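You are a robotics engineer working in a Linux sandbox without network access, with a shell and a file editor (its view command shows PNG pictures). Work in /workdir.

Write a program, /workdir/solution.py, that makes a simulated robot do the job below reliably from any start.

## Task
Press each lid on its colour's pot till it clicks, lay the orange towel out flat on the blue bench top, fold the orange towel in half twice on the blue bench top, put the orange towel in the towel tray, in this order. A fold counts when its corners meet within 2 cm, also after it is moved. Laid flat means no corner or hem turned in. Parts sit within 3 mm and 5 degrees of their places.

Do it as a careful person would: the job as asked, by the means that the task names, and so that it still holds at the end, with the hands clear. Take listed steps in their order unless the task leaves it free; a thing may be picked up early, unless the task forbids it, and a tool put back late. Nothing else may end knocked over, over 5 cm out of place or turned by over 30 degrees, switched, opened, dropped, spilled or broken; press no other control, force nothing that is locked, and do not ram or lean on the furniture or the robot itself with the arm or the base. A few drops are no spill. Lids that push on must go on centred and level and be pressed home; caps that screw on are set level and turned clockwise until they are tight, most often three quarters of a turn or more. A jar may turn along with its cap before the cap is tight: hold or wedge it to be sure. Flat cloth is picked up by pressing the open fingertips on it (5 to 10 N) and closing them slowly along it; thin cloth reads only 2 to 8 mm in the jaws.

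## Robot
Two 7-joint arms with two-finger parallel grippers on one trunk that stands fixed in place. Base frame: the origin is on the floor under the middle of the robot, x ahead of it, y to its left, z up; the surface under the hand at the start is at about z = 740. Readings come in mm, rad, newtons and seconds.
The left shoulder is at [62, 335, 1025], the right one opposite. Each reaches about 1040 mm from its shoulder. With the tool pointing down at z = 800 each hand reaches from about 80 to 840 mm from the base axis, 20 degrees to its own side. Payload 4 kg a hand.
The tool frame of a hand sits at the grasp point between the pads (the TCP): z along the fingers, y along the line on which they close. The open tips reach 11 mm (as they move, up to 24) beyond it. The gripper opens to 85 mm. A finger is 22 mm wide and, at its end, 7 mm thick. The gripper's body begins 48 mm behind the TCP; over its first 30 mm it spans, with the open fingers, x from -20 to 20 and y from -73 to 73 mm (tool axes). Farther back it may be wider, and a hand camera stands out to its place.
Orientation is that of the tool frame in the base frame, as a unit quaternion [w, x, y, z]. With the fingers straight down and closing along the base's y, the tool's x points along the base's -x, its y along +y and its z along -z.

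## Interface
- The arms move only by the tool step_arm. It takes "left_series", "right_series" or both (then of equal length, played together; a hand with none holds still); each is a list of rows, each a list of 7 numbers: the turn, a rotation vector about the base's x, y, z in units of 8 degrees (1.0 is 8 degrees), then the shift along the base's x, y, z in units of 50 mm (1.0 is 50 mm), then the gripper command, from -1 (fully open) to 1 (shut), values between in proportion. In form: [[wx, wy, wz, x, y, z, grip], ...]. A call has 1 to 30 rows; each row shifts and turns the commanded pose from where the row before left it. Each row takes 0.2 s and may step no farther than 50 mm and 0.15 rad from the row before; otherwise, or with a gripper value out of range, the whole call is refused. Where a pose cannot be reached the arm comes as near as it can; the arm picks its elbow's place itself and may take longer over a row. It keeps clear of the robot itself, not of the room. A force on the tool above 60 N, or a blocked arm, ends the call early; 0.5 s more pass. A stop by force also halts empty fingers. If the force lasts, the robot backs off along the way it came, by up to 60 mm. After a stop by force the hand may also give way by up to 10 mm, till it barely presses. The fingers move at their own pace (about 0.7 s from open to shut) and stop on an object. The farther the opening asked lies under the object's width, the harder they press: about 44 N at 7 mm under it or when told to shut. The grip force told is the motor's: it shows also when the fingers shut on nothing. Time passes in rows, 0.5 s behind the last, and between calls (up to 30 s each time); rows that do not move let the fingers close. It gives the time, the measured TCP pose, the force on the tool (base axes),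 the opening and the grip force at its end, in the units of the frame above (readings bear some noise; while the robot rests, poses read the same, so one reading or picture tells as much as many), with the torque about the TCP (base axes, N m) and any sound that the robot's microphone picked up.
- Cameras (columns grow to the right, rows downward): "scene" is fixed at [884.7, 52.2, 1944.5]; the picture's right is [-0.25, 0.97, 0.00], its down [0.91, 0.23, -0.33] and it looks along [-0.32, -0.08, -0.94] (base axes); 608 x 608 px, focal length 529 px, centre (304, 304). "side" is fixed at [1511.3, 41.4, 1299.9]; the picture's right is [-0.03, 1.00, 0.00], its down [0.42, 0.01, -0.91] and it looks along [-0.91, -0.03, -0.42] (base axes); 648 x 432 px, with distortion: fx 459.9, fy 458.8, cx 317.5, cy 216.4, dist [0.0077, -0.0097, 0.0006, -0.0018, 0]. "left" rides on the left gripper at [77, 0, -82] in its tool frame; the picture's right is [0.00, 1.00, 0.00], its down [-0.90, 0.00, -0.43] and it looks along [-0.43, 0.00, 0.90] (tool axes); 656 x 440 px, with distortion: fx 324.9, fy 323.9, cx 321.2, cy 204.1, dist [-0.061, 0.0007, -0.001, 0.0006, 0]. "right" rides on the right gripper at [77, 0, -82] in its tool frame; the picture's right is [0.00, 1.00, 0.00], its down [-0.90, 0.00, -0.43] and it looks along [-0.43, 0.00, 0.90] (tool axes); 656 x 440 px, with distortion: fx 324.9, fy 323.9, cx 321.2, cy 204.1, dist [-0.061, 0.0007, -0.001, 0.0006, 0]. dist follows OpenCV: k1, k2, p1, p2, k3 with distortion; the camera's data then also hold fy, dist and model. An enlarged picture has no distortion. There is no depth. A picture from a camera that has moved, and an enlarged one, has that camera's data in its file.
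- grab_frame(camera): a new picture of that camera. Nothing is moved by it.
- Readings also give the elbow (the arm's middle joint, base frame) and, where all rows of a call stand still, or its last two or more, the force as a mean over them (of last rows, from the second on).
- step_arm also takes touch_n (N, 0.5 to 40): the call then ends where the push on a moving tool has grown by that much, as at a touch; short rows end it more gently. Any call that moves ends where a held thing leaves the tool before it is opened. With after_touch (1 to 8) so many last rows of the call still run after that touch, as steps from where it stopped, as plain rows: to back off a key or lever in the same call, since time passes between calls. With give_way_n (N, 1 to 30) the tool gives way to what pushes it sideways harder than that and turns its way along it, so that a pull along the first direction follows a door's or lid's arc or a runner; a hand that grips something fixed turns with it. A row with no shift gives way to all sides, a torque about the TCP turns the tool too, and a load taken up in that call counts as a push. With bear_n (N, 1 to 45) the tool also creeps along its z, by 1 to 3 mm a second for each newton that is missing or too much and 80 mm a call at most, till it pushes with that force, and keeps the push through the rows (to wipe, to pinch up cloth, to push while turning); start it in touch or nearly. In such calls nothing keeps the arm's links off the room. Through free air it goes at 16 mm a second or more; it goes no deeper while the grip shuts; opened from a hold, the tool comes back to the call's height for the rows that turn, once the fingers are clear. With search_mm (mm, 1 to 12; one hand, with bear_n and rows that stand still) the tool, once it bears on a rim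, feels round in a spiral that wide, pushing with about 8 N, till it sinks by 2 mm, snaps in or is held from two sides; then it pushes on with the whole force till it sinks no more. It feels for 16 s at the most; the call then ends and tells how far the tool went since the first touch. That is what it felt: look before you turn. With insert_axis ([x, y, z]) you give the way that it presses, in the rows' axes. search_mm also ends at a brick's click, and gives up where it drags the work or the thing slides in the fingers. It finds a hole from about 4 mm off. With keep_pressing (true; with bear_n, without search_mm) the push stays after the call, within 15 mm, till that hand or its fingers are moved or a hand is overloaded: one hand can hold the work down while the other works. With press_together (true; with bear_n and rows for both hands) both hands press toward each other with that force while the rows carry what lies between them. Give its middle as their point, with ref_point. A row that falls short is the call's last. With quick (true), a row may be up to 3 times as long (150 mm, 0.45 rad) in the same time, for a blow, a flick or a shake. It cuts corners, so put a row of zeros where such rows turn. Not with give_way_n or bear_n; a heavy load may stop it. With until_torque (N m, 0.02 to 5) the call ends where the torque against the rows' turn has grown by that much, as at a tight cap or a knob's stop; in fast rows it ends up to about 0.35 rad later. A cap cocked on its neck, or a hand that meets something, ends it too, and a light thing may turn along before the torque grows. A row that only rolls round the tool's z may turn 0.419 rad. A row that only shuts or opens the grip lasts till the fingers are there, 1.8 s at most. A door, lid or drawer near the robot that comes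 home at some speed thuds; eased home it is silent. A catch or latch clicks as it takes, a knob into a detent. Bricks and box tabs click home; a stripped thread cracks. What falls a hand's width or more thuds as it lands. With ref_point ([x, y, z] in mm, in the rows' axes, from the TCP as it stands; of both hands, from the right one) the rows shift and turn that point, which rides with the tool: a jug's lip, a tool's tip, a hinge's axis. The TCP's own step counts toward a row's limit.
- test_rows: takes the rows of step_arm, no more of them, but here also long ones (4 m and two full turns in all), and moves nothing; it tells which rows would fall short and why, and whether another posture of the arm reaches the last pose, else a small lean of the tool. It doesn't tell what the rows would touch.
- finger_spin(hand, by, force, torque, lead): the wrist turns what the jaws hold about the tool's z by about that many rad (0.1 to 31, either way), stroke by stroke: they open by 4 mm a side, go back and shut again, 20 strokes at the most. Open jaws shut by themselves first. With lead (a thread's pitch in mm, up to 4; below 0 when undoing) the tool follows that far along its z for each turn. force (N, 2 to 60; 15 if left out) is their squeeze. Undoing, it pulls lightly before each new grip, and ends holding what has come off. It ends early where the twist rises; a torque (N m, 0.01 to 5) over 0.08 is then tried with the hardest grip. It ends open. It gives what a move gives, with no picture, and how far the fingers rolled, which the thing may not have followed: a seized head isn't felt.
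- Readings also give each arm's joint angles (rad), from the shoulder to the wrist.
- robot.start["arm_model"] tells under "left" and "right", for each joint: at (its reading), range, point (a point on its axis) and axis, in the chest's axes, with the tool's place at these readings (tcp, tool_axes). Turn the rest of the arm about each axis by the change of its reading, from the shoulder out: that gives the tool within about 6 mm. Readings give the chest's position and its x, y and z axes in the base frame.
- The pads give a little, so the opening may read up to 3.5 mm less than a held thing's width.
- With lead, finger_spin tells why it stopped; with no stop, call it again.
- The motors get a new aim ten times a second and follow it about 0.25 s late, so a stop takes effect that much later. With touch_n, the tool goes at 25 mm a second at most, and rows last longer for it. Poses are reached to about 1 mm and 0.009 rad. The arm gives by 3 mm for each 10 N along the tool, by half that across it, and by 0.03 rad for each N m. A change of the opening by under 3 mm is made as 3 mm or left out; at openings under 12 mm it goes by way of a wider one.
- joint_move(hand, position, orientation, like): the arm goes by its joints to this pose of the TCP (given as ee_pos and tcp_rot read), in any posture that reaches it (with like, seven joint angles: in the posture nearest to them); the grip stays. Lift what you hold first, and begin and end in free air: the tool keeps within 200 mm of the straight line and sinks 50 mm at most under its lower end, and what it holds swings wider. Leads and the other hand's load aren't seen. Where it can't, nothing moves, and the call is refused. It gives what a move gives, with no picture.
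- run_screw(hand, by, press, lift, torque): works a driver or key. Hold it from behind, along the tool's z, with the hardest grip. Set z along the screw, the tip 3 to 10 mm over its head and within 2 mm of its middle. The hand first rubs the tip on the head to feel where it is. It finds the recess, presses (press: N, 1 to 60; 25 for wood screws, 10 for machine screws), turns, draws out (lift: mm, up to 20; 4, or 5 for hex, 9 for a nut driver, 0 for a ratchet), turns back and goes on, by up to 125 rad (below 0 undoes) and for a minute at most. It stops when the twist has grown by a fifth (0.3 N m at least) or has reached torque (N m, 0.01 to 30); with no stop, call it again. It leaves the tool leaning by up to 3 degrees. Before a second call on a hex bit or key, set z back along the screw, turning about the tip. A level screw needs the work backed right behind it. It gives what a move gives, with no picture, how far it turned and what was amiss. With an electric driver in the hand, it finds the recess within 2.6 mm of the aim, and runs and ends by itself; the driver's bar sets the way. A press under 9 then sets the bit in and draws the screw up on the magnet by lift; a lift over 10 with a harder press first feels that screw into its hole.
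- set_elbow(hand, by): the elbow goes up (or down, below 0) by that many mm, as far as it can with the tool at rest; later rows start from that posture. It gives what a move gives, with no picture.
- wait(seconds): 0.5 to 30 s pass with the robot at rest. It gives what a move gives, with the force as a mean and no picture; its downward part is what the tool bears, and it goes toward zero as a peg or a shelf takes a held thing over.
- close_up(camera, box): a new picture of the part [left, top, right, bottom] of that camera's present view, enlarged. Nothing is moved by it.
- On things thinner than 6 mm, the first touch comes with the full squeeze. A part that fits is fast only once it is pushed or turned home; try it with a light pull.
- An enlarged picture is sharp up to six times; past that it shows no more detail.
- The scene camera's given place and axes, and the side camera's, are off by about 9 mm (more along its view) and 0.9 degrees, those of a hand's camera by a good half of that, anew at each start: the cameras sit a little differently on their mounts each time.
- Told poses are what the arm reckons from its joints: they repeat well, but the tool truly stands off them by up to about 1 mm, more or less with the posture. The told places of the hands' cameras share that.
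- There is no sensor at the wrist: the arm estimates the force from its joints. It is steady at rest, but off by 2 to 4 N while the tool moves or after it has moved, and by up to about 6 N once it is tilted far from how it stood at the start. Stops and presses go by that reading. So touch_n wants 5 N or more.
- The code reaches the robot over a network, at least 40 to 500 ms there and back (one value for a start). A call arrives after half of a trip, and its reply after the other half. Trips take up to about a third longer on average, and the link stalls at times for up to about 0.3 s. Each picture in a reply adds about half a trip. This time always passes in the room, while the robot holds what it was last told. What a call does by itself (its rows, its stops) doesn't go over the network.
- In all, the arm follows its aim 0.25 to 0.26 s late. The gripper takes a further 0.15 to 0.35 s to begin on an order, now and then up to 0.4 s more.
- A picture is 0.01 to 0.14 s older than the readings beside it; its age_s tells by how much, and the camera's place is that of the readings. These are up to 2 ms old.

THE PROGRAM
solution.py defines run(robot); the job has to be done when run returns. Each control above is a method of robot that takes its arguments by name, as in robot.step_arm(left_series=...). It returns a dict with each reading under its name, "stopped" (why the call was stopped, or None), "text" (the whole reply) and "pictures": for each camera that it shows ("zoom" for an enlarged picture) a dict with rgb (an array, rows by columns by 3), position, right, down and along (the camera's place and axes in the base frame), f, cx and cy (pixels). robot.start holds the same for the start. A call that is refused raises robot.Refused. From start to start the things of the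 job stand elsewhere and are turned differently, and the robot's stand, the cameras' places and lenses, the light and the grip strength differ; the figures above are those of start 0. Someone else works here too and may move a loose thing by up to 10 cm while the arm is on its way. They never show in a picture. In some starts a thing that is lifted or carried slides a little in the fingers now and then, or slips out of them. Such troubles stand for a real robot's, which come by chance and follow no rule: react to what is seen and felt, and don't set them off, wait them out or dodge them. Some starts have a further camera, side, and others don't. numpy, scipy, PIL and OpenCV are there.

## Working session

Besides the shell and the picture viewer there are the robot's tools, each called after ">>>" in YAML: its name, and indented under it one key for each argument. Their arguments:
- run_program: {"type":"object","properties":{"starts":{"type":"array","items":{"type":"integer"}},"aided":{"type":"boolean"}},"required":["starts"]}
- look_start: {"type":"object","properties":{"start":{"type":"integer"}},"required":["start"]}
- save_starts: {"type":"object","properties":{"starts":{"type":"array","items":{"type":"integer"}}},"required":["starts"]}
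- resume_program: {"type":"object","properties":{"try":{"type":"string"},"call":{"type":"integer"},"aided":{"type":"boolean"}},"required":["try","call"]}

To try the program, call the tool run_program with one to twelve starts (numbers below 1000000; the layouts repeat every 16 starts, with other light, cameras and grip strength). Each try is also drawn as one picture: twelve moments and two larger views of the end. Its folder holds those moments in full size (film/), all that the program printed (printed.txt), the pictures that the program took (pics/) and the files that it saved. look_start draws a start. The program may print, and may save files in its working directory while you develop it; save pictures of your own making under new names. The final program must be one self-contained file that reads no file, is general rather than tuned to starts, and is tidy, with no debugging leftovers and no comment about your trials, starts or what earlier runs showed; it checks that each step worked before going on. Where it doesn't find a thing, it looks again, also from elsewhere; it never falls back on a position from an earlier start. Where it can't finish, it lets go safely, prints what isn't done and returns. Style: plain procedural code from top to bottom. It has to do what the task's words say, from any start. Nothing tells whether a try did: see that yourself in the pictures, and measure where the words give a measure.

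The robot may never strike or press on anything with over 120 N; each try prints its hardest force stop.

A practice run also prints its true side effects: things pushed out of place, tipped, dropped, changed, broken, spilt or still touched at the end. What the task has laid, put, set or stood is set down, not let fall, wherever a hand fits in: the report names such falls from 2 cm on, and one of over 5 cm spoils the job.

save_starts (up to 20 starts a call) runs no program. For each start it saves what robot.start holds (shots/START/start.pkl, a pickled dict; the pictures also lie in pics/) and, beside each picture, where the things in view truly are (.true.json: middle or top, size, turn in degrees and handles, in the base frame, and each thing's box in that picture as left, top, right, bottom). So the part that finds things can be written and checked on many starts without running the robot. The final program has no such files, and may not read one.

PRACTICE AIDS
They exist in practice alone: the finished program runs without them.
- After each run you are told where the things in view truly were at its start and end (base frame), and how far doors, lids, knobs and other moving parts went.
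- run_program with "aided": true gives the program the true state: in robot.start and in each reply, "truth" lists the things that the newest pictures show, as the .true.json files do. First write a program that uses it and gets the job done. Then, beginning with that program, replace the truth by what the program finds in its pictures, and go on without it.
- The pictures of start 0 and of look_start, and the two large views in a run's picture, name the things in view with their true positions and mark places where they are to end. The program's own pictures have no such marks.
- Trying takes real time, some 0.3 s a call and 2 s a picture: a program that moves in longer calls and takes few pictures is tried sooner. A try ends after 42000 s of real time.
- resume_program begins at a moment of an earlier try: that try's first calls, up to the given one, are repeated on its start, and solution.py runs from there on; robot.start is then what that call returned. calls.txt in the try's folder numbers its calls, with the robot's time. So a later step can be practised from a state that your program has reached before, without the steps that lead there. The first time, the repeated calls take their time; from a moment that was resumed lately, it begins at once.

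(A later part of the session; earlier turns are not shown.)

```bash
cd /workdir && cat src/40_towelsight.py src/50_handling.py
```

```text
# ---------------------------------------------------------------- seeing the towel

TOWEL_LENGTH, TOWEL_WIDTH = 426.0, 294.0


def plan_of(view, z=BENCH + 2):
    """Where a view shows orange, where cloth (stripes included) and where bare ground, and the towel's outline."""
    rgb = redrawn(view, z)
    hsv = cv2.cvtColor(rgb, cv2.COLOR_RGB2HSV)
    orange = tinted(hsv, 19, 10, 0.45)
    if orange.any():
        hue, saturation, brightness = np.median(hsv[orange], axis=0)
        orange = tinted(hsv, hue, 7, max(0.45, 0.68 * saturation)) & (hsv[..., 2] > 0.33 * brightness)
    orange = cv2.morphologyEx(orange.astype(np.uint8), cv2.MORPH_OPEN, disc_kernel(2))
    cloth = cv2.morphologyEx(orange, cv2.MORPH_CLOSE, disc_kernel(9))
    cloth = cv2.morphologyEx(cloth, cv2.MORPH_OPEN, disc_kernel(3))
    return {"orange": orange, "cloth": cloth, "bare": (cloth == 0) & (hsv[..., 2] > 0.25),
            "rgb": rgb,  #dev
            "outline": largest_outline(cloth, 2500)}


def share(plan, layer, places):
    """The part of some places at which a layer of the plan is set."""
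    rows, columns = np.round(np.reshape(places, (-1, 2)) - PLAN_ORIGIN).astype(int).T
    return plan[layer][rows.clip(0, PLAN_SHAPE[0] - 1), columns.clip(0, PLAN_SHAPE[1] - 1)].mean()


def patch(origin, first, first_steps, second, second_steps):
    return [origin + a * first + b * second for a in first_steps for b in second_steps]


def evenly_spaced(outline):
    closed = np.vstack([outline, outline[:1]])
    closed[1:-1] = (closed[:-2] + closed[1:-1] + closed[2:]) / 3
    run = np.append(0, np.cumsum(np.linalg.norm(np.diff(closed, axis=0), axis=1)))
    return np.column_stack([np.interp(np.arange(0, run[-1]), run, closed[:, axis]) for axis in (0, 1)])


def fit_line(points):
    """A point on the line, its direction from the first point to the last, and the scatter about it."""
    middle = points.mean(0)
    along, across = np.linalg.svd(points - middle, full_matrices=False)[2]
    return middle, along * np.sign(along @ (points[-1] - points[0])), np.std(points @ across)


def crossing(start, first, end, second):
    """Where the line from `start` along `first` meets that from `end` along `second`."""
    return start + first * np.linalg.solve(np.column_stack([first, -second]), end - start)[0]


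def stripe_mismatch(plan, start, hem, side):
    """Near 0 where the cloth is plain along that hem and then shows one stripe running with it."""
    profile = np.array([share(plan, "orange", patch(start, hem, range(7, 45, 2), side, [way])) for way in range(60)])
    stripe = 24 + np.argmin(profile[24:48])
    return profile[stripe] + 1 - profile[5:stripe - 10].mean()


def corners_of(plan):
    """The points that stick out of the towel's outline, those most like a corner of its own first.

    Each has its tip, the directions of its hem and side, and a flaw: under 1 for a corner that is square,
    has straight edges, lies clear on the bench and shows the first stripe along its hem.
    """
    if len(plan["outline"]) == 0:
        return []
    points = evenly_spaced(plan["outline"])
    before, after = np.roll(points, 28, 0), np.roll(points, -28, 0)
    bulge = np.linalg.norm(points - (before + after) / 2, axis=1)
    corners = []
    for index in np.argsort(-bulge):
        if bulge[index] < 9:
            break
        nearby = np.take(bulge, range(index - 20, index + 21), mode="wrap")
        if bulge[index] < nearby.max() or not share(plan, "cloth", (before[index] + after[index]) / 2):
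            continue
        (start, first, wobble), (end, second, waver) = (
            fit_line(np.take(points, index + way * np.arange(7, 52), 0, mode="wrap")) for way in (1, -1))
        skew = abs(np.degrees(np.arccos(np.clip(first @ second, -1, 1))) - 90)
        tip = points[index]
        if skew < 40:
            tip = crossing(start, first, end, second)
        mismatch, hem, side = min(((stripe_mismatch(plan, tip, hem, side), hem, side)
                                   for hem, side in ((first, second), (second, first))), key=lambda fit: fit[0])
        around = patch(tip, hem, range(0, 41, 8), side, [-8]) + patch(tip, side, range(0, 41, 8), hem, [-8])
        flaws = [skew / 20, max(wobble, waver) / 2.2, length(tip - points[index]) / 9, mismatch / 0.5,
                 (1 - share(plan, "bare", around)) / 0.4, 1.5 * (tip[0] < state["near"] + 6)]
        corners.append({"tip": tip if length(tip - points[index]) < 9 else points[index], "hem": hem, "side": side,
                        "inward": unit(hem + side), "flaw": max(flaws), "woven": max(flaws) < 1.3})
        corners[-1]['flaws'] = np.round(flaws, 2)  #dev
    return sorted(corners, key=lambda corner: corner["flaw"])


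def hem_end(plan, corner):
    """Follows a hem from its corner along the outline; gives its other end, or None if too little of it is bare."""
    points = evenly_spaced(plan["outline"])
    start = np.argmin(np.linalg.norm(points - corner["tip"], axis=1))
    track = max((np.take(points, start + way * np.arange(350), 0, mode="wrap") for way in (1, -1)),
                key=lambda track: (track[40] - track[0]) @ corner["hem"])
    for end in range(60, 330):
        back = unit(track[end - 55] - track[end])
        if unit(track[end] - track[end + 12]) @ back < np.cos(np.radians(40)):
            break
    sense = np.sign(left_of(corner["hem"]) @ corner["side"])
    stretches = [(track[way], unit(track[way + 50] - track[way])) for way in range(20, end - 80, 20)]
    striped = [stripe_mismatch(plan, place, hem, sense * left_of(hem)) < 0.5 for place, hem in stretches]
    tip, side = track[end + 4], -sense * left_of(back)
    if not 215 < length(tip - corner["tip"]) < TOWEL_WIDTH + 14 or np.mean(striped) < 0.8:
        return None
    return {"tip": tip, "hem": back, "side": side, "inward": unit(back + side), "flaw": 2.0, "woven": True}


def bare_hems(plan):
    """The hems that lie open to the hands, the best first, each as its clean corner and its other end."""
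    corners = corners_of(plan)
    hems = []
    for corner in corners:
        end = hem_end(plan, corner) if corner["flaw"] < 1.2 else None
        if end:
            match = [other for other in corners if length(other["tip"] - end["tip"]) < 16 and other["flaw"] < 1]
            hems.append((corner, match[0] if match and match[0]["hem"] @ end["hem"] > 0.8 else end))
    return sorted(hems, key=lambda hem: 20 * (hem[0]["flaw"] + hem[1]["flaw"]) - length(hem[0]["tip"] - hem[1]["tip"]))


def shape_of(plan):
    """The four-sided figure that the towel's edges make.

    It has a centre, a long axis, sizes and corners; `gaps` tells how far the cloth stays short of each corner,
    `ends` how much the lengths of facing edges differ, and `stray` how crooked the worst edge is.
    """
    points = evenly_spaced(plan["outline"])
    centre, along, sizes = box_round(points)
    edges = []
    for outward, half in zip((along, left_of(along), -along, -left_of(along)), np.tile(sizes / 2, 2)):
        ahead, aside = (points - centre) @ outward, (points - centre) @ left_of(outward)
        abreast = np.abs(aside) < 0.7 * (sizes.sum() / 2 - half)
        on_edge = abreast & (ahead > min(half / 2, ahead[abreast].max() - 10))
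        edges.append(fit_line(points[on_edge][np.argsort(aside[on_edge])]))
    corners = np.array([crossing(*edge[:2], *following[:2]) for edge, following in zip(edges, edges[1:] + edges[:1])])
    lengths = np.linalg.norm(corners - np.roll(corners, -1, 0), axis=1).reshape(2, 2)
    shape = {"centre": corners.mean(0), "along": unit(corners[0] - corners[1] + corners[3] - corners[2]),
             "sizes": lengths.mean(0), "ends": np.ptp(lengths, axis=0), "corners": corners,
             "gaps": np.linalg.norm(points - corners[:, None], axis=2).min(1), "stray": max(edge[2] for edge in edges)}
    note('shape', np.round(shape['centre']), round(angle_of(shape['along'])), *[np.round(shape[k], 1) for k in ('sizes', 'ends', 'gaps', 'stray')])  #dev
    return shape


def on_stripe(plan, place, across):
    """The place moved along `across` onto the middle of the stripe beside it."""
    ways = np.arange(-20, 21)
    pale = [1.001 - share(plan, "orange", patch(place, across, [way], left_of(across), range(-10, 11, 2)))
            for way in ways]
    return place + across * np.average(ways, weights=pale)


def edge_near(plan, place, inward, reach):
    """The place moved along `inward`, by `reach` at most, onto the edge of the cloth; as it is where none shows."""
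    covered = [share(plan, "cloth", patch(place, inward, [way], left_of(inward), range(-8, 9, 2))) > 0.5
               for way in range(-reach, reach)]
    return place + inward * (np.argmax(covered) - reach if np.argmax(covered) else 0)


def undisturbed(plan, close_plan):
    """Whether a closer look shows the towel where the plan has it."""
    roomy = {"cloth": cv2.dilate(plan["cloth"], disc_kernel(12))}
    note('undisturbed', len(close_plan['outline']) and round(share(roomy, 'cloth', close_plan['outline']), 3))  #dev
    return len(close_plan["outline"]) > 0 and share(roomy, "cloth", close_plan["outline"]) > 0.9


def corner_stands_up(shape):
    """Whether the near right corner is curled up: seen at a slant from behind, it then sticks out past the hem."""
    along = shape["along"]
    corner = min(shape["corners"], key=lambda corner: corner @ (along + left_of(along)))
    park("left")
    outline = plan_of(look("right", corner, BENCH, 260, angle_of(along) - bearing("right", corner), 55))["outline"] - corner
    past_hem = np.max(-outline[np.abs(outline @ left_of(along) - 15) < 25] @ along, initial=0)
    note('past hem', round(past_hem, 1))  #dev
    report('slant')  #dev
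    return past_hem > 16


def overview(distance=520.0, expected=None, z=BENCH + 2):
    """A plan of the whole towel, wherever it lies."""
    spots = [strip_place(*spot) for spot in ((230, 0), (230, 200), (230, -200), (430, 0), (230, 400), (230, -400))]
    for spot in spots if expected is None else [expected] + spots:
        for _ in range(3):
            plan = plan_of(look_down("left" if spot[1] > -120 else "right", spot, distance), z)
            if len(plan["outline"]) == 0:
                break
            seen = (plan["outline"].min(0) + plan["outline"].max(0)) / 2
            if abs(seen[1] - spot[1]) < 35 and abs(seen[0] - spot[0]) < 120:
                break
            spot = seen
        if len(plan["outline"]):
            report('overview')  #dev
            return plan
    raise Trouble("the towel was not found")


# ---------------------------------------------------------------- handling the towel
#
# A grip is a place, the direction along which the fingers close there, and the direction in which the cloth is to
# lead off toward the other hand. Cloth buckles best along its weave, so the fingers close along an edge if one shows.

PINCH_OPENING = 40.0
EASING = 14.0        # how far a new pinch is lifted before its thickness is read
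FIRM_GRIP = 17.0     # newtons
HEM_INSET, SIDE_INSET = 28.0, 18.0   # how far in from the hem and from the side a corner is pinched


class Lost(Exception):
    """The towel is not held, or does not lie, as it should."""


def thickness(hand):
    return float(reading(hand, "gripper_width"))


def has_cloth(hand):
    return aim[hand][6] == 0 and thickness(hand) >= 0.8


def fingertips(hand):
    return aim[hand][:3] + tool_axes(aim[hand])[:, 2] * tip_reach(aim[hand][6])


def tips_pose(place, height, yaw, opening, lean):
    """The pose that has its fingertips over a place, their lowest edge that high above the bench."""
    at = pose(place, BENCH + height + 11 * np.sin(np.radians(length(lean))), yaw, opening, lean)
    return shifted(at, -tool_axes(at)[:, 2] * tip_reach(opening))


def level_pose(hand, place, height, yaw, opening, lean=(0, 0)):
    """A pose with both fingertips equally high, as near that yaw and lean as the reach allows."""
    outward = bearing(hand, place)
    askew = wrap(yaw - outward, 180)
    for swivel in range(0, 91, 10):
        eased = np.sign(askew) * min(swivel, abs(askew))
        way = heading(outward + askew - eased)
        for tilt in sorted(range(-24, 25 + swivel // 3, 2), key=lambda tilt: abs(tilt - way @ lean)):
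            at = tips_pose(place, height, yaw - eased, opening, tilt * way)
            if within_reach(hand, at) and within_reach(hand, shifted(at, [0, 0, 45])):
                return at
    raise Lost


def holding(hand, place, height, lead, lean=(0, 0)):
    """The pose that holds the pinched cloth over a place, leading off from the fingers along `lead`."""
    outward = bearing(hand, place)
    yaw = outward + 180 + np.clip(wrap(angle_of(lead) - state["twist"][hand] - outward - 180), -140, 140)
    for tilt in sorted(range(-30, 82, 2), key=abs):
        at = tips_pose(place, height, yaw, 0, lean + tilt * heading(outward))
        if within_reach(hand, at):
            break
    return at


def kept_apart(places, pose_for):
    """Poses over a place for each hand, leant apart as far as wrists and cameras need; a far hand leans least."""
    for lean in range(0, 32, 2):
        toward = {hand: unit(places.get(OTHER[hand], place) - place) for hand, place in places.items()}
        poses = {hand: pose_for(hand, lean * min(1, 1 + way[0]) * way) for hand, way in toward.items()}
        wrists = [at[:3] - HAND_LENGTH * tool_axes(at)[:, 2] for at in poses.values()]
        cameras = [at[:3] + tool_axes(at) @ CAMERA_PLACE for at in poses.values()]
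        if len(poses) == 1 or (length(wrists[0] - wrists[1]) > 240 and length(cameras[0] - cameras[1]) > 110):
            break
    return poses


def both_holding(middle, height, span, line=90.0):
    """Both hands either side of a place, `line` pointing from the right one to the left one."""
    places = {hand: middle + SIDE[hand] * heading(line) * span / 2 for hand in HANDS}
    return kept_apart(places, lambda hand, lean: holding(hand, places[hand], height, -SIDE[hand] * heading(line), lean))


def pinch_yaw(hand, place, closing, lead):
    """Of the two yaws that close the fingers along a direction, the one that leaves the wrist room to turn."""
    wanted = angle_of(lead) + 180 + 45 * SIDE[hand]
    middle = bearing(hand, place) + 180
    turn = wrap(wanted + wrap(angle_of(closing) + 90 - wanted, 180) - middle)
    return middle + (turn if abs(turn) <= 118 else wrap(turn + 180))


def pressing_poses(grips, opening):
    """The poses that put the fingertips on the bench at these grips."""
    def pressing(hand, lean):
        return level_pose(hand, grips[hand][0], -2, pinch_yaw(hand, *grips[hand]), opening, lean)

    return kept_apart({hand: grip[0] for hand, grip in grips.items()}, pressing)


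def hover(poses):
    for hand, at in sorted(poses.items()):
        arrived = travel(hand, shifted(at, [0, 0, 45]), height=at[2] + 90 * (length(aim[hand][:2] - at[:2]) > 30))
        if not arrived or length(reading(hand, "ft_force")) > 12:
            raise Lost


def touch_down(poses, pile):
    """Brings the hovering fingertips down on cloth that is at most `pile` high."""
    move({hand: shifted(at, [0, 0, pile + 6]) for hand, at in poses.items()}, step=20)
    move(poses, step=5, touch_n=6)


def finger_rows(hands, opening, pace, drift=None):
    """Legs that open or shut the fingers by `pace` a row, their tips level; each hand shifts by its drift meanwhile."""
    before = max(aim[hand][6] for hand in hands)
    legs = []
    for part in np.linspace(0, 1, round(abs(opening - before) / pace) + 1)[1:]:
        width = before + part * (opening - before)
        sink = tip_reach(before) - tip_reach(width)
        # Rows that also shift a little do not wait for the fingers, which then move evenly.
        legs.append({hand: shifted(aim[hand], sink * tool_axes(aim[hand])[:, 2]
                                   + part * (drift or {}).get(hand, np.array([0.5, 0, 0])), width) for hand in hands})
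    return legs


def work_fingers(hands, opening, force, drift=None):
    """Opens or shuts the fingers slowly while they press on the cloth."""
    move({"rows": 2}, *finger_rows(hands, opening, 5, drift), bear_n=force)


def tighten(hands, thickest):
    """Jaws that have come to rest on cloth without squeezing it flat do so once they are slackened and shut again."""
    for _ in range(3):
        slack = [hand for hand in hands
                 if thickness(hand) > (1 if reading(hand, "grasp_force") < FIRM_GRIP else thickest)]
        if slack:
            note('slack', [(hand, thickness(hand), float(reading(hand, 'grasp_force'))) for hand in slack])  #dev
            move(*[{"rows": rows, **{hand: shifted(aim[hand], [0, 0, rise], part * (thickness(hand) + 3)) for hand in slack}}
                   for rise, part, rows in ((-8, 0, 2), (-9, 1, 2), (-8, 0, 4), (0, 0, 2))])


def ease_up(grips, thickest=OPEN):
    """Lifts new holds a little: the fingers only shut fully, and show what they have, once they are off the bench."""
    halfway, lifted = ({hand: shifted(aim[hand], [0, 0, part * EASING]) for hand in grips} for part in (0.5, 1))
    move(halfway, {"rows": 1}, lifted, {"rows": 1}, step=EASING / 4)
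    tighten(grips, thickest)
    for hand, (place, closing, lead) in grips.items():
        state["twist"][hand] = angle_of(lead) - aim[hand][5]
        note('pinched', hand, np.round(place), 'w', thickness(hand), 'g', reading(hand, 'grasp_force'), 'lean', round(length(aim[hand][3:5])), 'twist', round(wrap(state['twist'][hand])))  #dev


def ease_down(hands):
    move({hand: shifted(aim[hand], [0, 0, -EASING]) for hand in hands}, step=EASING / 4)


def withdraw(hands):
    move({hand: shifted(aim[hand], -50 * tool_axes(aim[hand])[:, 2]) for hand in hands}, step=17)


def let_go(hands, opening=50.0):
    set_opening(hands, opening)
    withdraw(hands)


def pinch(grips, pile):
    """Presses the open fingertips on the cloth and closes them along it; tells whether each hand holds a fold."""
    poses = pressing_poses(grips, PINCH_OPENING)
    hover(poses)
    touch_down(poses, pile)
    empty = list(grips)
    for last in (False, True):
        work_fingers(empty, 0, 9)
        ease_up({hand: grips[hand] for hand in empty})
        empty = [hand for hand in grips if thickness(hand) <= 1]
        if not empty:
            return True
        ease_down(grips if last else empty)
        work_fingers(grips if last else empty, PINCH_OPENING, 6)
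    withdraw(grips)
    return False


def smooth_out(strokes, pile):
    """Sets two fingertips down at a place and spreads them: one holds the cloth, the other wipes it outward."""
    grips = {hand: (place + 6 * outward, outward, -outward) for hand, (place, outward) in strokes.items()}
    poses = pressing_poses(grips, 12)
    closing = {hand: heading(at[5] + 90) for hand, at in poses.items()}
    outward = {hand: way * np.sign(way @ strokes[hand][1]) for hand, way in closing.items()}
    hover(poses)
    touch_down({hand: shifted(at, [0, 0, 0, *(2 * outward[hand])]) for hand, at in poses.items()}, pile)
    work_fingers(strokes, 70, 7, {hand: np.append(29 * way, 0) for hand, way in outward.items()})
    withdraw(strokes)
    report('smoothed')  #dev


def fingers_fit(place, closing):
    reach = PINCH_OPENING / 2 + 14
    return all(room_at(point) > 3 for point in patch(place, closing, (-reach, 0, reach), left_of(closing), (-13, 13)))


def corner_grip(corner, deep=False):
    """A grip at a point of the outline where the fingers have room, or None."""
    tip, hem, side, inward = (corner[part] for part in ("tip", "hem", "side", "inward"))
    grips = [(tip + depth * inward, heading(angle_of(inward) + turn), inward)
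             for depth in (32, 44, 56) for turn in (0, 30, -30, 60, -60)]
    if corner["woven"] and deep:
        grips.insert(0, (tip + 60 * inward, side, inward))
    elif corner["woven"]:
        grips[:0] = [(tip + (SIDE_INSET + more) * hem + (HEM_INSET + further) * side, side, hem)
                     for more, further in ((0, 0), (12, 0), (0, 12))]
    return next((grip for grip in grips if fingers_fit(*grip[:2])), None)


def take_corner(hand, corner, deep=False):
    """Looks closely at a point of the outline and pinches it up; gives it as seen then, or None."""
    expected = corner["tip"]
    for _ in range(2):
        grip = corner_grip(corner, deep)
        if grip is None:
            return None
        turn = wrap(pinch_yaw(hand, *grip) - bearing(hand, grip[0]) - 180)
        plan = plan_of(look(hand, corner["tip"] + 10 * corner["inward"], BENCH, 250, np.clip(turn, -90, 90)))
        close = [seen for seen in corners_of(plan) if length(seen["tip"] - expected) < 45]
        note('examine', hand, np.round(corner['tip']), [(np.round(c['tip']), c['flaws']) for c in close])  #dev
        if close and close[0]["flaw"] < max(1, corner["flaw"]):
            corner = close[0]
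        elif close:
            corner = dict(corner, tip=nearest([seen["tip"] for seen in close], expected, 45))
        grip = corner_grip(corner, deep)
        if grip is None or not share(plan, "cloth", grip[0]):
            return None
        if pinch({hand: grip}, 14.0 if corner["flaw"] < 1 else 30.0):
            return corner
    return None


def carry(*legs, step=40.0):
    """Moves hands that hold the towel, and makes sure that they still do."""
    arrived = move(*legs, step=step)
    if not arrived or not all(has_cloth(hand) for hand in HANDS if any(hand in leg for leg in legs)):
        raise Lost


def held_line():
    """Middle, span and direction of the line from the right hand's fingertips to the left one's."""
    left, right = fingertips("left")[:2], fingertips("right")[:2]
    return (left + right) / 2, length(left - right), angle_of(left - right)


def hoist(to, height, span, line):
    """Lifts the towel with both hands till it hangs free, then takes it over a place."""
    middle, _, start = held_line()
    turn = wrap(line - start)
    carry({hand: leant_out(hand, shifted(aim[hand], [0, 0, 20])) for hand in HANDS}, step=10)
    carry(*[both_holding(middle + part ** 2 * (to - middle), 20 + min(1, 1.6 * part) * (height - 20), span,
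                         start + part * turn) for part in np.linspace(0, 1, 9)[1:]], step=32)


def tauten(middle, height, most):
    """Draws the hands apart till the cloth between them pulls; gives a span that keeps it nearly taut."""
    taut = not move(both_holding(middle, height, most), step=2.5, touch_n=8)
    span = held_line()[1] - 7 * taut
    note('taut', taut, round(span), reading('left', 'ft_force'), reading('right', 'ft_force'))  #dev
    return span


def laying_path(end, direction, hanging, last_height=5.0):
    """Places and heights for a hold that lets hanging cloth touch down trailing, and lays it out up to `end`."""
    stations = [(1.25 * hanging + 70, hanging + 7), (hanging + 10, hanging - 18), (hanging - 40, hanging - 38),
                (40, 28), (0, last_height)]
    return [(end - way * direction, height) for way, height in stations]


def put_down():
    """Lowers whatever the hands still hold onto the free strip of bench and lets go of it."""
    holders = [hand for hand in HANDS if has_cloth(hand)]
    if len(holders) == 2:
        move(both_holding(strip_place(330), 330, min(held_line()[1], 240)))
    for hand in HANDS:
        if hand not in holders[:1] and length(aim[hand][:3] - rest_pose(hand)[:3]) > 30:
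            let_go([hand])
            park(hand)
    for hand in holders[:1]:
        lead = (0, -SIDE[hand])
        move({hand: leant_out(hand, shifted(aim[hand], [0, 0, max(0.0, 930 - aim[hand][2])]))},
             {hand: holding(hand, strip_place(400), 420, lead)}, {hand: holding(hand, strip_place(130), 20, lead), "step": 30})
        let_go([hand])
```

```bash
cd /workdir && cat src/60_spread.py src/35_bench.py src/20_seeing.py; cat dev/exp43.py; cat dev/common.py
```

```text
# ---------------------------------------------------------------- laying it out flat

HEM_SPAN = TOWEL_WIDTH - 2 * SIDE_INSET   # between two holds on the corners of a hem
HEM_DROP = TOWEL_LENGTH - HEM_INSET - 8   # how far the towel hangs down from them
CLEAN = 0.8                               # the most flaw that a corner may have to be trusted as one of the towel's own


def hand_for(corner):
    """The hand that, holding this corner, has the hem hanging on the robot's side of its fingers."""
    return "left" if left_of(corner["hem"]) @ corner["side"] > 0 else "right"


def can_pinch(hand, corner):
    try:
        pressing_poses({hand: corner_grip(corner)}, PINCH_OPENING)
    except Lost:
        return False
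    return True


def take_hold(plan, stacked, skip):
    """Pinches the towel at its best corner after `skip` of them; gives the hand, and whether that corner is clean.

    Once it has been folded, its own corners are those on the near right.
    """
    corners = [corner for corner in corners_of(plan) if corner_grip(corner)]
    if stacked:
        corners.sort(key=lambda corner: corner["tip"].sum())
    for corner in (corners[skip:] + corners[:skip])[:4]:
        fitting = hand_for(corner) if corner["woven"] else "left" if corner["inward"][1] < 0 else "right"
        hand = fitting if can_pinch(fitting, corner) else OTHER[fitting]
        park(OTHER[hand])
        taken = take_corner(hand, corner)
        if taken:
            return hand, taken["flaw"] < CLEAN and hand_for(taken) == hand
    raise Lost


def trail_out(hand):
    """Hangs the towel from a hand and trails it out on the bench; gives the corners at its end, the best first."""
    side = SIDE[hand]
    rise = leant_out(hand, shifted(aim[hand], [0, 0, max(0.0, 930 - aim[hand][2])]))
    carry({hand: rise}, {hand: holding(hand, strip_place(210, -side * 140), 530, (0, -side))}, {"rows": 3})
    carry({hand: holding(hand, strip_place(210, side * 120), 270, (0, -side))},
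          {hand: holding(hand, strip_place(210, side * 225), 150, (0, -side))}, step=30)
    expected = strip_place(210, -side * 60)
    plan = plan_of(look(OTHER[hand], expected, BENCH, 400, side * 90 - bearing(OTHER[hand], expected)))
    trailing = [corner for corner in corners_of(plan)
                if length(corner["tip"] - fingertips(hand)[:2]) > 215 and side * corner["inward"][1] > -0.2]
    note('trailing', [(np.round(c['tip']), c['flaws']) for c in trailing])  #dev
    return sorted(trailing, key=lambda corner: 40 * np.clip(corner["flaw"], 1, 2) + side * corner["tip"][1])


def leave_lying(hand):
    """Lowers a hold to the bench and lets go, without disturbing the rest of the towel."""
    park(OTHER[hand])
    place = np.clip(fingertips(hand)[:2], strip_place(0, -160), strip_place(600, 160))
    move({hand: holding(hand, place, 15, (0, -SIDE[hand]))}, step=30)
    let_go([hand])


def lay_as_triangle(keeper):
    """Lays the towel down from two opposite ends and lets go of one; the corners between point to the robot."""
    free, side = OTHER[keeper], SIDE[keeper]
    span = np.clip(held_line()[1] - 10, 240, 320)
    carry(both_holding(strip_place(200), 280, span), both_holding(strip_place(150), 390, span))
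    span = tauten(strip_place(150), 390, 390)
    carry(both_holding(strip_place(20), 330, span), {"rows": 2}, step=25)
    side_view()  #dev
    aside = next((side * way for way in range(-20, 90, 10)
                  if room_at(strip_place(360, side * (way - span / 2))) > 60), side * 90)
    carry(both_holding(strip_place(125), 215, span), both_holding(strip_place(320, aside), 72, span),
          both_holding(strip_place(360, aside), 68, span), step=26)
    carry({free: holding(free, strip_place(360, aside - side * (span / 2 - 15)), 20, (0, side)),
           keeper: holding(keeper, fingertips(keeper)[:2], 66, (0, -side), np.array([0, -side * 14]))}, step=20)
    let_go([free])
    raise_elbow(keeper)


def take_other_end_of_hem(keeper):
    """Looks for the corner whose hem runs to the hand that holds the triangle, and pinches it with the other."""
    free, held = OTHER[keeper], fingertips(keeper)[:2]
    corners = corners_of(plan_of(look(free, held - [200, SIDE[keeper] * 150], BENCH, 380)))
    note('peaks', keeper, np.round(held), [(np.round(c['tip']), round(float(c['flaw']), 1), round(c['hem'] @ unit(held - c['tip']), 2), round(length(held - c['tip']))) for c in corners])  #dev
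    for corner in corners:
        to_keeper = held - corner["tip"]
        if corner["woven"] and corner["hem"] @ unit(to_keeper) > 0.88 and 155 < length(to_keeper) < TOWEL_WIDTH + 5:
            return take_corner(free, corner) is not None
    return False


def take_hem_by_triangle(plan, stacked, skip):
    """Tries to get hold of both ends of a hem of the crumpled towel; where it cannot, it leaves cleaner corners bare."""
    keeper, trusted = take_hold(plan, stacked, skip)
    trailing = trail_out(keeper)
    if not trailing:
        put_down()
        return False
    trusted = trusted and thickness(keeper) < 3.5
    note('keeper', keeper, trusted, thickness(keeper), [round(float(c['flaw']), 1) for c in trailing])  #dev
    if trusted or all(corner["flaw"] >= CLEAN for corner in trailing):
        if any(take_corner(OTHER[keeper], corner, deep=trusted) for corner in trailing[:2]):
            lay_as_triangle(keeper)
            if take_other_end_of_hem(keeper):
                return True
    leave_lying(keeper)
    return False


def take_bare_hem(ends):
    """Pinches both ends of a hem at once; tells whether it has them."""
    left, right = sorted(ends, key=lambda end: -end["tip"][1] - 0.15 * SIDE[hand_for(end)] * TOWEL_WIDTH / 2)
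    return pinch({"left": corner_grip(left), "right": corner_grip(right)}, 24)


def lay_from_hem():
    """Lays the towel down toward the robot, till the held hem is past the bench's edge and can fall open there.

    A towel that trails bunched up would slide off, so that one is left well in on the bench.
    """
    span = np.clip(held_line()[1], 200, HEM_SPAN - 8)
    hoist(strip_place(300), HEM_DROP + 45, span, 90)
    span = tauten(strip_place(300), HEM_DROP + 45, HEM_SPAN)
    path = laying_path(strip_place(-24), heading(180), HEM_DROP)
    carry(both_holding(path[0][0], HEM_DROP + 30, span), both_holding(*path[0], span), {"rows": 2}, step=25)
    side_view()  #dev
    carry(*[both_holding(*station, span) for station in path[1:-1]], step=24)
    inner_strip = patch(strip_place(120), heading(0), range(0, 290, 10), heading(90), range(-200, 201, 10))
    covered = share(plan_of(view_from("scene")), "cloth", inner_strip)
    note('covered', round(covered, 2))  #dev
    depth, height = (max(-50, 212 - state["near"]), 12) if covered > 0.47 else (130, 28)
    carry(both_holding(strip_place(depth), height, span), step=24)
    report('laid')  #dev
    let_go(HANDS)


def hangs_over_edge(outline):
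    """Whether the towel lies open across the bench's near edge."""
    at_edge = outline[outline[:, 0] < state["near"] + 15]
    far_end = outline[outline[:, 0] > outline[:, 0].max() - 70]
    return len(at_edge) > 0 and np.ptp(at_edge[:, 1]) > 200 and np.ptp(far_end[:, 1]) > 250


def front():
    """How far in from the near edge the hands can work on a hem."""
    return max(31, 315 - state["near"])


def draw_in(plan):
    """Presses the shut fingertips on the towel's far end and slides it till all of it is on the bench."""
    shape = shape_of(plan)
    far = shape["corners"][np.argsort(shape["corners"][:, 0])[2:]]
    across = unit(far[0] - far[1]) * np.sign(far[0][1] - far[1][1])
    start, goal = far.mean(0) + 75 * left_of(across), strip_place(front() + TOWEL_LENGTH - 75)

    def pressing(part):
        way = unit(across + part * (heading(90) - across))
        return {hand: level_pose(hand, start + part * (goal - start) + SIDE[hand] * 122 * way, -2, 180, 0) for hand in HANDS}

    hover(pressing(0))
    touch_down(pressing(0), 12)
    move({"rows": 2}, *[{hand: shifted(at, [0, 0, 2]) for hand, at in pressing(part).items()}
                        for part in np.linspace(0.1, 1, 10)], step=16, bear_n=7)
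    withdraw(HANDS)


def lies_flat(shape):
    """Whether the towel shows its full size, straight edges and all four corners."""
    full_size = np.all(shape["sizes"] > [TOWEL_LENGTH - 6, TOWEL_WIDTH - 15])
    return full_size and shape["ends"].max() < 15 and shape["gaps"].max() < 9 and shape["stray"] < 3.2


def nearly_flat(shape):
    return np.all(shape["sizes"] > [TOWEL_LENGTH - 70, TOWEL_WIDTH - 14]) and shape["stray"] < 4.2


def smooth_corners(shape):
    """Wipes out the corners that are curled or turned in, and the near hem if that is folded back."""
    along, folded_back = shape["along"], TOWEL_LENGTH - shape["sizes"][0]
    for end in (-1, 1):
        strokes = {}
        for corner, gap in zip(shape["corners"], shape["gaps"]):
            side = np.sign((corner - shape["centre"]) @ left_of(along))
            hand, outward = "left" if side > 0 else "right", unit(end * along + side * left_of(along))
            if end * (corner - shape["centre"]) @ along < 0:
                continue
            if end < 0 and folded_back > 12:
                strokes[hand] = (corner + (folded_back + 26) * along - side * 30 * left_of(along), -along)
            elif gap > 6:
                strokes[hand] = (corner - max(70, 2 * gap + 26) * outward, outward)
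        note('strokes', end, list(strokes))  #dev
        if strokes:
            for hand in set(HANDS) - set(strokes):
                park(hand)
            smooth_out(strokes, 14)


def spread_towel(stacked):
    """Lays the towel out flat, choosing each move by how it lies; gives its plan.

    `stacked` tells that it may still be folded, so that what looks like a corner is several of them.
    """
    draws = wipes = hem_grasps = losses = curls = 0
    while True:
        plan = overview()
        shape = shape_of(plan)
        curled = lies_flat(shape) and curls < 2 and corner_stands_up(shape)
        if lies_flat(shape) and not curled:
            return plan
        stacked = stacked and not nearly_flat(shape)
        hems = [hem for hem in bare_hems(plan) if all(corner_grip(end) for end in hem)]
        if curled:
            curls += 1
            hems.sort(key=lambda hem: hem[0]["tip"][0])
        try:
            if hangs_over_edge(plan["outline"]) and draws < 2 and not stacked:
                note('ACTION draw')  #dev
                draws += 1
                draw_in(plan)
            elif nearly_flat(shape) and wipes < 1 and not curled:
                note('ACTION smooth')  #dev
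                wipes += 1
                smooth_corners(shape)
            elif state["reply"]["time"] > state["deadline"]:
                raise Trouble("the towel could not be laid out flat in time")
            else:
                note('ACTION', hem_grasps, [[(np.round(c['tip']), round(float(c['flaw']), 1)) for c in hem] for hem in hems])  #dev
                if hems and hem_grasps < 3 and not stacked:
                    hem_grasps += 1
                    held = take_bare_hem(hems[-1 if nearly_flat(shape) else 0])
                else:
                    hem_grasps = 0
                    held = take_hem_by_triangle(plan, stacked, losses % 3)
                stacked, losses = False, 0
                if held:
                    lay_from_hem()
                    draws = wipes = 0
        except Lost:
            note('LOST', __import__('traceback').format_exc().split('File')[-2:])  #dev
            losses += 1
            put_down()


# ---------------------------------------------------------------- the free strip of bench

TRAY_RIM, TRAY_HALF = BENCH + 35, np.array([150.0, 120.0])
RACK_HALF = np.array([152.0, 30.0])
PLAN_ORIGIN, PLAN_SHAPE = np.array([150, -650]), (900, 1400)


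def disc_kernel(radius):
    return cv2.getStructuringElement(cv2.MORPH_ELLIPSE, (2 * radius + 1, 2 * radius + 1))


def look_down(hand, place, distance):
    """A view from straight above a place, its long side along x and the fingers out of the way."""
    park(OTHER[hand])
    target = place + [0, SIDE[hand] * distance / 10]
    return look(hand, target, BENCH, distance, -SIDE[hand] * 90 - bearing(hand, target))


def redrawn(view, z):
    """The level z of a view as seen from above at 1 mm a cell, rows along x and columns along y."""
    rows, columns = (size // 5 for size in PLAN_SHAPE)
    cells = np.stack(np.mgrid[:rows, :columns], -1) * 5 + 2 + PLAN_ORIGIN
    pixels = to_pixels(view, np.dstack([cells, np.full((rows, columns), z)])).reshape(rows, columns, 2)
    return cv2.remap(view["rgb"], cv2.resize(pixels.astype(np.float32), PLAN_SHAPE[::-1]), None, cv2.INTER_LINEAR)


def largest_outline(mask, least_area):
    """The places round the largest patch of a redrawn view."""
    return max(outlines(mask, least_area), key=cv2.contourArea, default=np.zeros((0, 2)))[:, ::-1] + 1.0 * PLAN_ORIGIN


def box_round(points):
    """Centre, long axis (pointing ahead) and sizes of the smallest rectangle round some points."""
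    centre, sizes, angle = cv2.minAreaRect(points.astype(np.float32))
    return np.array(centre), heading(wrap(angle + 90 * (sizes[0] < sizes[1]), 180)), np.sort(sizes)[::-1]


def tones(rgb):
    """How much bluer and how much lighter than the bench each cell is."""
    red, green, blue = np.moveaxis(np.log(rgb + 0.02), -1, 0)
    lit = rgb.max(-1) > 0.2
    bench = lit & (np.abs(blue - red - np.percentile((blue - red)[lit], 75)) < 0.08)
    return blue - red - np.median((blue - red)[bench]), green - np.median(green[bench])


def find_tray(spots):
    """Looks down on these spots till it has the white tray squarely below the camera."""
    for distance in (520, 440):
        for spot in spots:
            for _ in range(3):
                blueness, lightness = tones(redrawn(look_down("left", spot, distance), TRAY_RIM))
                white = (np.abs(blueness + 0.39) < 0.31) & (lightness > np.maximum(-0.05, 0.2 + blueness))
                outline = largest_outline(cv2.morphologyEx(white.astype(np.uint8), cv2.MORPH_OPEN, disc_kernel(1)), 15000)
                if len(outline) == 0:
                    break
                centre, along, sizes = box_round(outline)
                note('tray', np.round(centre), round(angle_of(along)), np.round(sizes))  #dev
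                if length(centre - spot) < 100 and np.abs(sizes - 2 * TRAY_HALF).max() < 14:
                    state["tray"] = (centre, along, TRAY_HALF)
                    return
                spot = centre
    raise Trouble("the tray was not found")


def find_near_edge():
    """Where the blue of the bench begins, coming from the robot."""
    for back in (60, 140, 0):
        spot = np.array([state["rack"][0][0] - back, state["middle"]])
        blueness, lightness = tones(redrawn(look_down("left", spot, 480), BENCH))
        column = int(spot[1] - PLAN_ORIGIN[1])
        blue = ((np.abs(blueness) < 0.14) & (lightness > -0.5))[:, column - 150:column + 50].mean(1) > 0.6
        first = np.argmax(np.convolve(blue, np.ones(12), "valid") == 12)
        if 0 < first < state["rack"][0][0] - RACK_HALF[0] - PLAN_ORIGIN[0] + 10:
            return float(PLAN_ORIGIN[0] + first)
    raise Trouble("the bench's edge was not found")


def tray_spots():
    return [state["rack"][0] + offset for offset in ((70, 660), (70, 900), (300, 660), (70, 420), (300, 900))]


def find_free_strip():
    """Finds the strip between the pots' rack and the tray, and the bench's near edge."""
    pots = np.array(list(state["pots"].values()))
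    state["rack"] = (pots.mean(0), np.linalg.svd(pots - pots.mean(0))[2][0], RACK_HALF)
    find_tray(tray_spots())
    bounds = [centre[1] + way * (half @ np.abs(along[::-1]))
              for (centre, along, half), way in ((state["rack"], 1), (state["tray"], -1))]
    state["middle"], state["half width"] = np.mean(bounds), np.ptp(bounds) / 2
    state["near"] = find_near_edge()
    note('strip', state['near'], np.round(bounds))  #dev


def strip_place(depth, aside=0.0):
    """A place on the free strip, that far in from the near edge."""
    return np.array([state["near"] + depth, state["middle"] + aside])


def outside(box, place):
    """How far a place is outside the rack or the tray; below 0 inside."""
    centre, along, half_sizes = state[box]
    beyond = np.abs([(place - centre) @ along, (place - centre) @ left_of(along)]) - half_sizes
    return length(np.maximum(beyond, 0)) + min(beyond.max(), 0)


def room_at(place):
    """How far a place is from the rack, the tray's walls and the near edge."""
    return min(place[0] - state["near"] + 12, outside("rack", place), abs(outside("tray", place) + 3) - 3)


# ---------------------------------------------------------------- seeing

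def view_pose(hand, target, distance, turn, slant):
    """The pose whose camera looks at a point from that distance and slant, as far as the arm's reach lets it."""
    outward = bearing(hand, target)
    for extra in range(0, 60, 3):
        lean = (23 - slant) * heading(outward + turn) + extra * heading(outward)
        at = pose((0, 0), 0, outward + 180 + turn, OPEN, lean)
        at[:3] = target - tool_axes(at) @ (CAMERA_PLACE + distance * SIGHT_LINE)
        if within_reach(hand, at):
            break
    return at


def view_from(camera, shift=(0, 0, 0), turn=(0, 0, 0)):
    """A new picture, with the camera's told place and axes put right by a shift and a turn."""
    picture = state["robot"].grab_frame(camera=camera)["pictures"][camera]
    told_axes = np.column_stack([picture["right"], picture["down"], picture["along"]])
    smooth = cv2.GaussianBlur(picture["rgb"], (0, 0), 0.8).astype(np.float32) / 255
    return {
        "rgb": smooth, "hsv": cv2.cvtColor(smooth, cv2.COLOR_RGB2HSV),
        "place": np.array(picture["position"]) + shift, "axes": Rotation.from_rotvec(turn).as_matrix() @ told_axes,
        "lens": np.array([[picture["f"], 0, picture["cx"]],
                          [0, picture.get("fy", picture["f"]), picture["cy"]], [0, 0, 1]], float),
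        "distortion": np.array(picture.get("dist", np.zeros(5)), float)}


def snap(hand):
    move({hand: aim[hand]})
    tool = measured_axes(hand)
    return dict(view_from(hand, tool @ mount[hand][:3], tool @ mount[hand][3:]), tool=tool)


def look(hand, place, z, distance, turn=0.0, slant=0.0):
    travel(hand, view_pose(hand, np.array([place[0], place[1], z]), distance, turn, slant))
    return snap(hand)


def on_level(view, pixels, z):
    """Where the rays through these pixels meet the level z."""
    flat = cv2.undistortPoints(np.reshape(pixels, (-1, 1, 2)).astype(float), view["lens"], view["distortion"])
    rays = np.column_stack([flat[:, 0], np.ones(len(flat))]) @ view["axes"].T
    return view["place"][:2] + rays[:, :2] * (z - view["place"][2]) / np.minimum(rays[:, 2:], -0.05)


def to_pixels(view, points):
    local = (np.reshape(points, (-1, 3)) - view["place"]) @ view["axes"]
    flat = local[:, :2] / np.maximum(local[:, 2:], 1.0)
    square = np.minimum((flat ** 2).sum(1, keepdims=True), 3.0)
    k1, k2, p1, p2, k3 = view["distortion"]
    bent = flat * (1 + square * (k1 + square * (k2 + square * k3)) + 2 * flat @ [[p2], [p1]]) + square * [p2, p1]
    return bent * np.diag(view["lens"])[:2] + view["lens"][:2, 2]


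def sample(view, image, points):
    """The values of an image of this view at some points of the room."""
    columns, rows = np.round(to_pixels(view, points)).astype(int).T
    return image[rows.clip(0, image.shape[0] - 1), columns.clip(0, image.shape[1] - 1)]


def outlines(mask, least_area):
    found = cv2.findContours(mask.astype(np.uint8), cv2.RETR_EXTERNAL, cv2.CHAIN_APPROX_NONE)[0]
    return [outline[:, 0] for outline in found if cv2.contourArea(outline) > least_area]


def tinted(hsv, hue, spread, least_saturation):
    return (np.abs(wrap(hsv[..., 0] - hue)) < spread) & (hsv[..., 1] > least_saturation) & (hsv[..., 2] > 0.1)


def fit_circle(points):
    """Centre, radius and scatter of the circle through some points."""
    middle = points.mean(0)
    offsets = points - middle
    terms = np.column_stack([2 * offsets, np.ones(len(points))])
    centre = middle + np.linalg.lstsq(terms, (offsets ** 2).sum(1), rcond=None)[0][:2]
    radii = np.linalg.norm(points - centre, axis=1)
    return centre, radii.mean(), radii.std()
exec(open('/workdir/dev/exp42.py').read())
_cm=corners_meet; _cs=corner_stands_up
corners_meet=lambda p:_cm(p) or True
corner_stands_up=lambda s:_cs(s) and False
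def truth(name):
    for t in state['reply'].get('truth',[]):
        if t['name']==name: return t
def own(): return np.array(truth('orange towel')['own_corners'])
def dev_zone():
    import os,json,glob
    n=int(os.getcwd().split('start')[-1]); state['n']=n; T={}
    for f in sorted(glob.glob(f'/workdir/shots/{n%16}/pics/*.true.json')):
        d=json.load(open(f)); T.update({t['name']:t for t in (d if isinstance(d,list) else d['things'])})
    b=T['blue bench top']['top']; t=T['tray']; a=np.radians(t['yaw'])
    edge=t['top'][1]-120*abs(np.sin(a))-150*abs(np.cos(a))
    state['near']=b[0]-359; state['middle']=(edge+b[1]-270)/2; state['T']=T; state['rack']=(np.array([state['near']+199,b[1]-300]),heading(0),np.array([152,30]))
    state['tray']=(np.array(t['top'][:2]),heading(wrap(t['yaw']+90,180)),np.array([150,120])); state['twist']={h:180 for h in HANDS}; state['deadline']=1e9
def dev_start(robot,resume=False):
    import pickle
    robot = Trace(robot); globals()['note'] = robot.note
    if resume:
        state.update(robot=robot,reply=robot.start,told='')
        for h in HANDS:
            aim[h]=pose((0,0),0,bearing(h,reading(h,'ee_pos'))+180,0 if thickness(h)<12 else thickness(h)); adopt_measured_pose(h)
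    else: take_over(robot)
    dev_zone(); M=pickle.load(open('/workdir/dev/mounts.pkl','rb'))
    if state['n'] in M: mount.update(M[state['n']])
    elif not resume: survey()
def rel(tag,mid=None,line=None):
    if mid is None: mid,_,line=held_line()
    o=own(); a=heading(line); note('REL',tag,[(round((p[:2]-mid)@a),round((p[:2]-mid)@left_of(a)),round(p[2]-740)) for p in o],'most',round(max(length(p-q) for p in o for q in o)),'flat',round(max(length((p-q)[:2]) for p in o for q in o)),'top',truth('orange towel')['top_z'],[(thickness(h),float(reading(h,'grasp_force')),float(reading(h,'ft_force')[2])) for h in HANDS])
def pics():
    for h in HANDS: state['robot'].grab_frame(camera=h)
    side_view()
def slant_pose(hand,target,distance,extra,turn=0):
    out=bearing(hand,target)+turn; at=pose((0,0),0,out+180,OPEN,(23+extra)*heading(out))
    at[:3]=target-tool_axes(at)@(CAMERA_PLACE+distance*SIGHT_LINE); return at
def zoom(hand,target,half=55):
    v=snap(hand); c=to_pixels(v,target)[0]; c=np.clip(c,[half*1.5,half],[655-half*1.5,439-half])
    state['robot'].close_up(camera=hand,box=[int(c[0]-half*1.5),int(c[1]-half),int(c[0]+half*1.5),int(c[1]+half)])
def moved(tag,o0):
    note('MOVED',tag,np.round(own()-o0).astype(int).tolist(),'top',truth('orange towel')['top_z'],[(thickness(h),float(reading(h,'grasp_force'))) for h in HANDS],np.round(fingertips('right'),1))
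def side_zoom(target,half=45):
    if 'side' not in state['cams']: return
    p=state['cams']['side']; d=np.array(target)-p['position']; z=d@np.array(p['along'])
    c=np.array([p['cx']+p['f']*(d@np.array(p['right']))/z,p['cy']+p['f']*(d@np.array(p['down']))/z])
    state['robot'].close_up(camera='side',box=[int(c[0]-half*1.5),int(c[1]-half),int(c[0]+half*1.5),int(c[1]+half)])
def cams(robot):
    state['cams']={}
    for c in ('side','scene'):
        try: state['cams'][c]=state['robot'].grab_frame(camera=c)['pictures'][c]
        except state['robot'].Refused: pass
```

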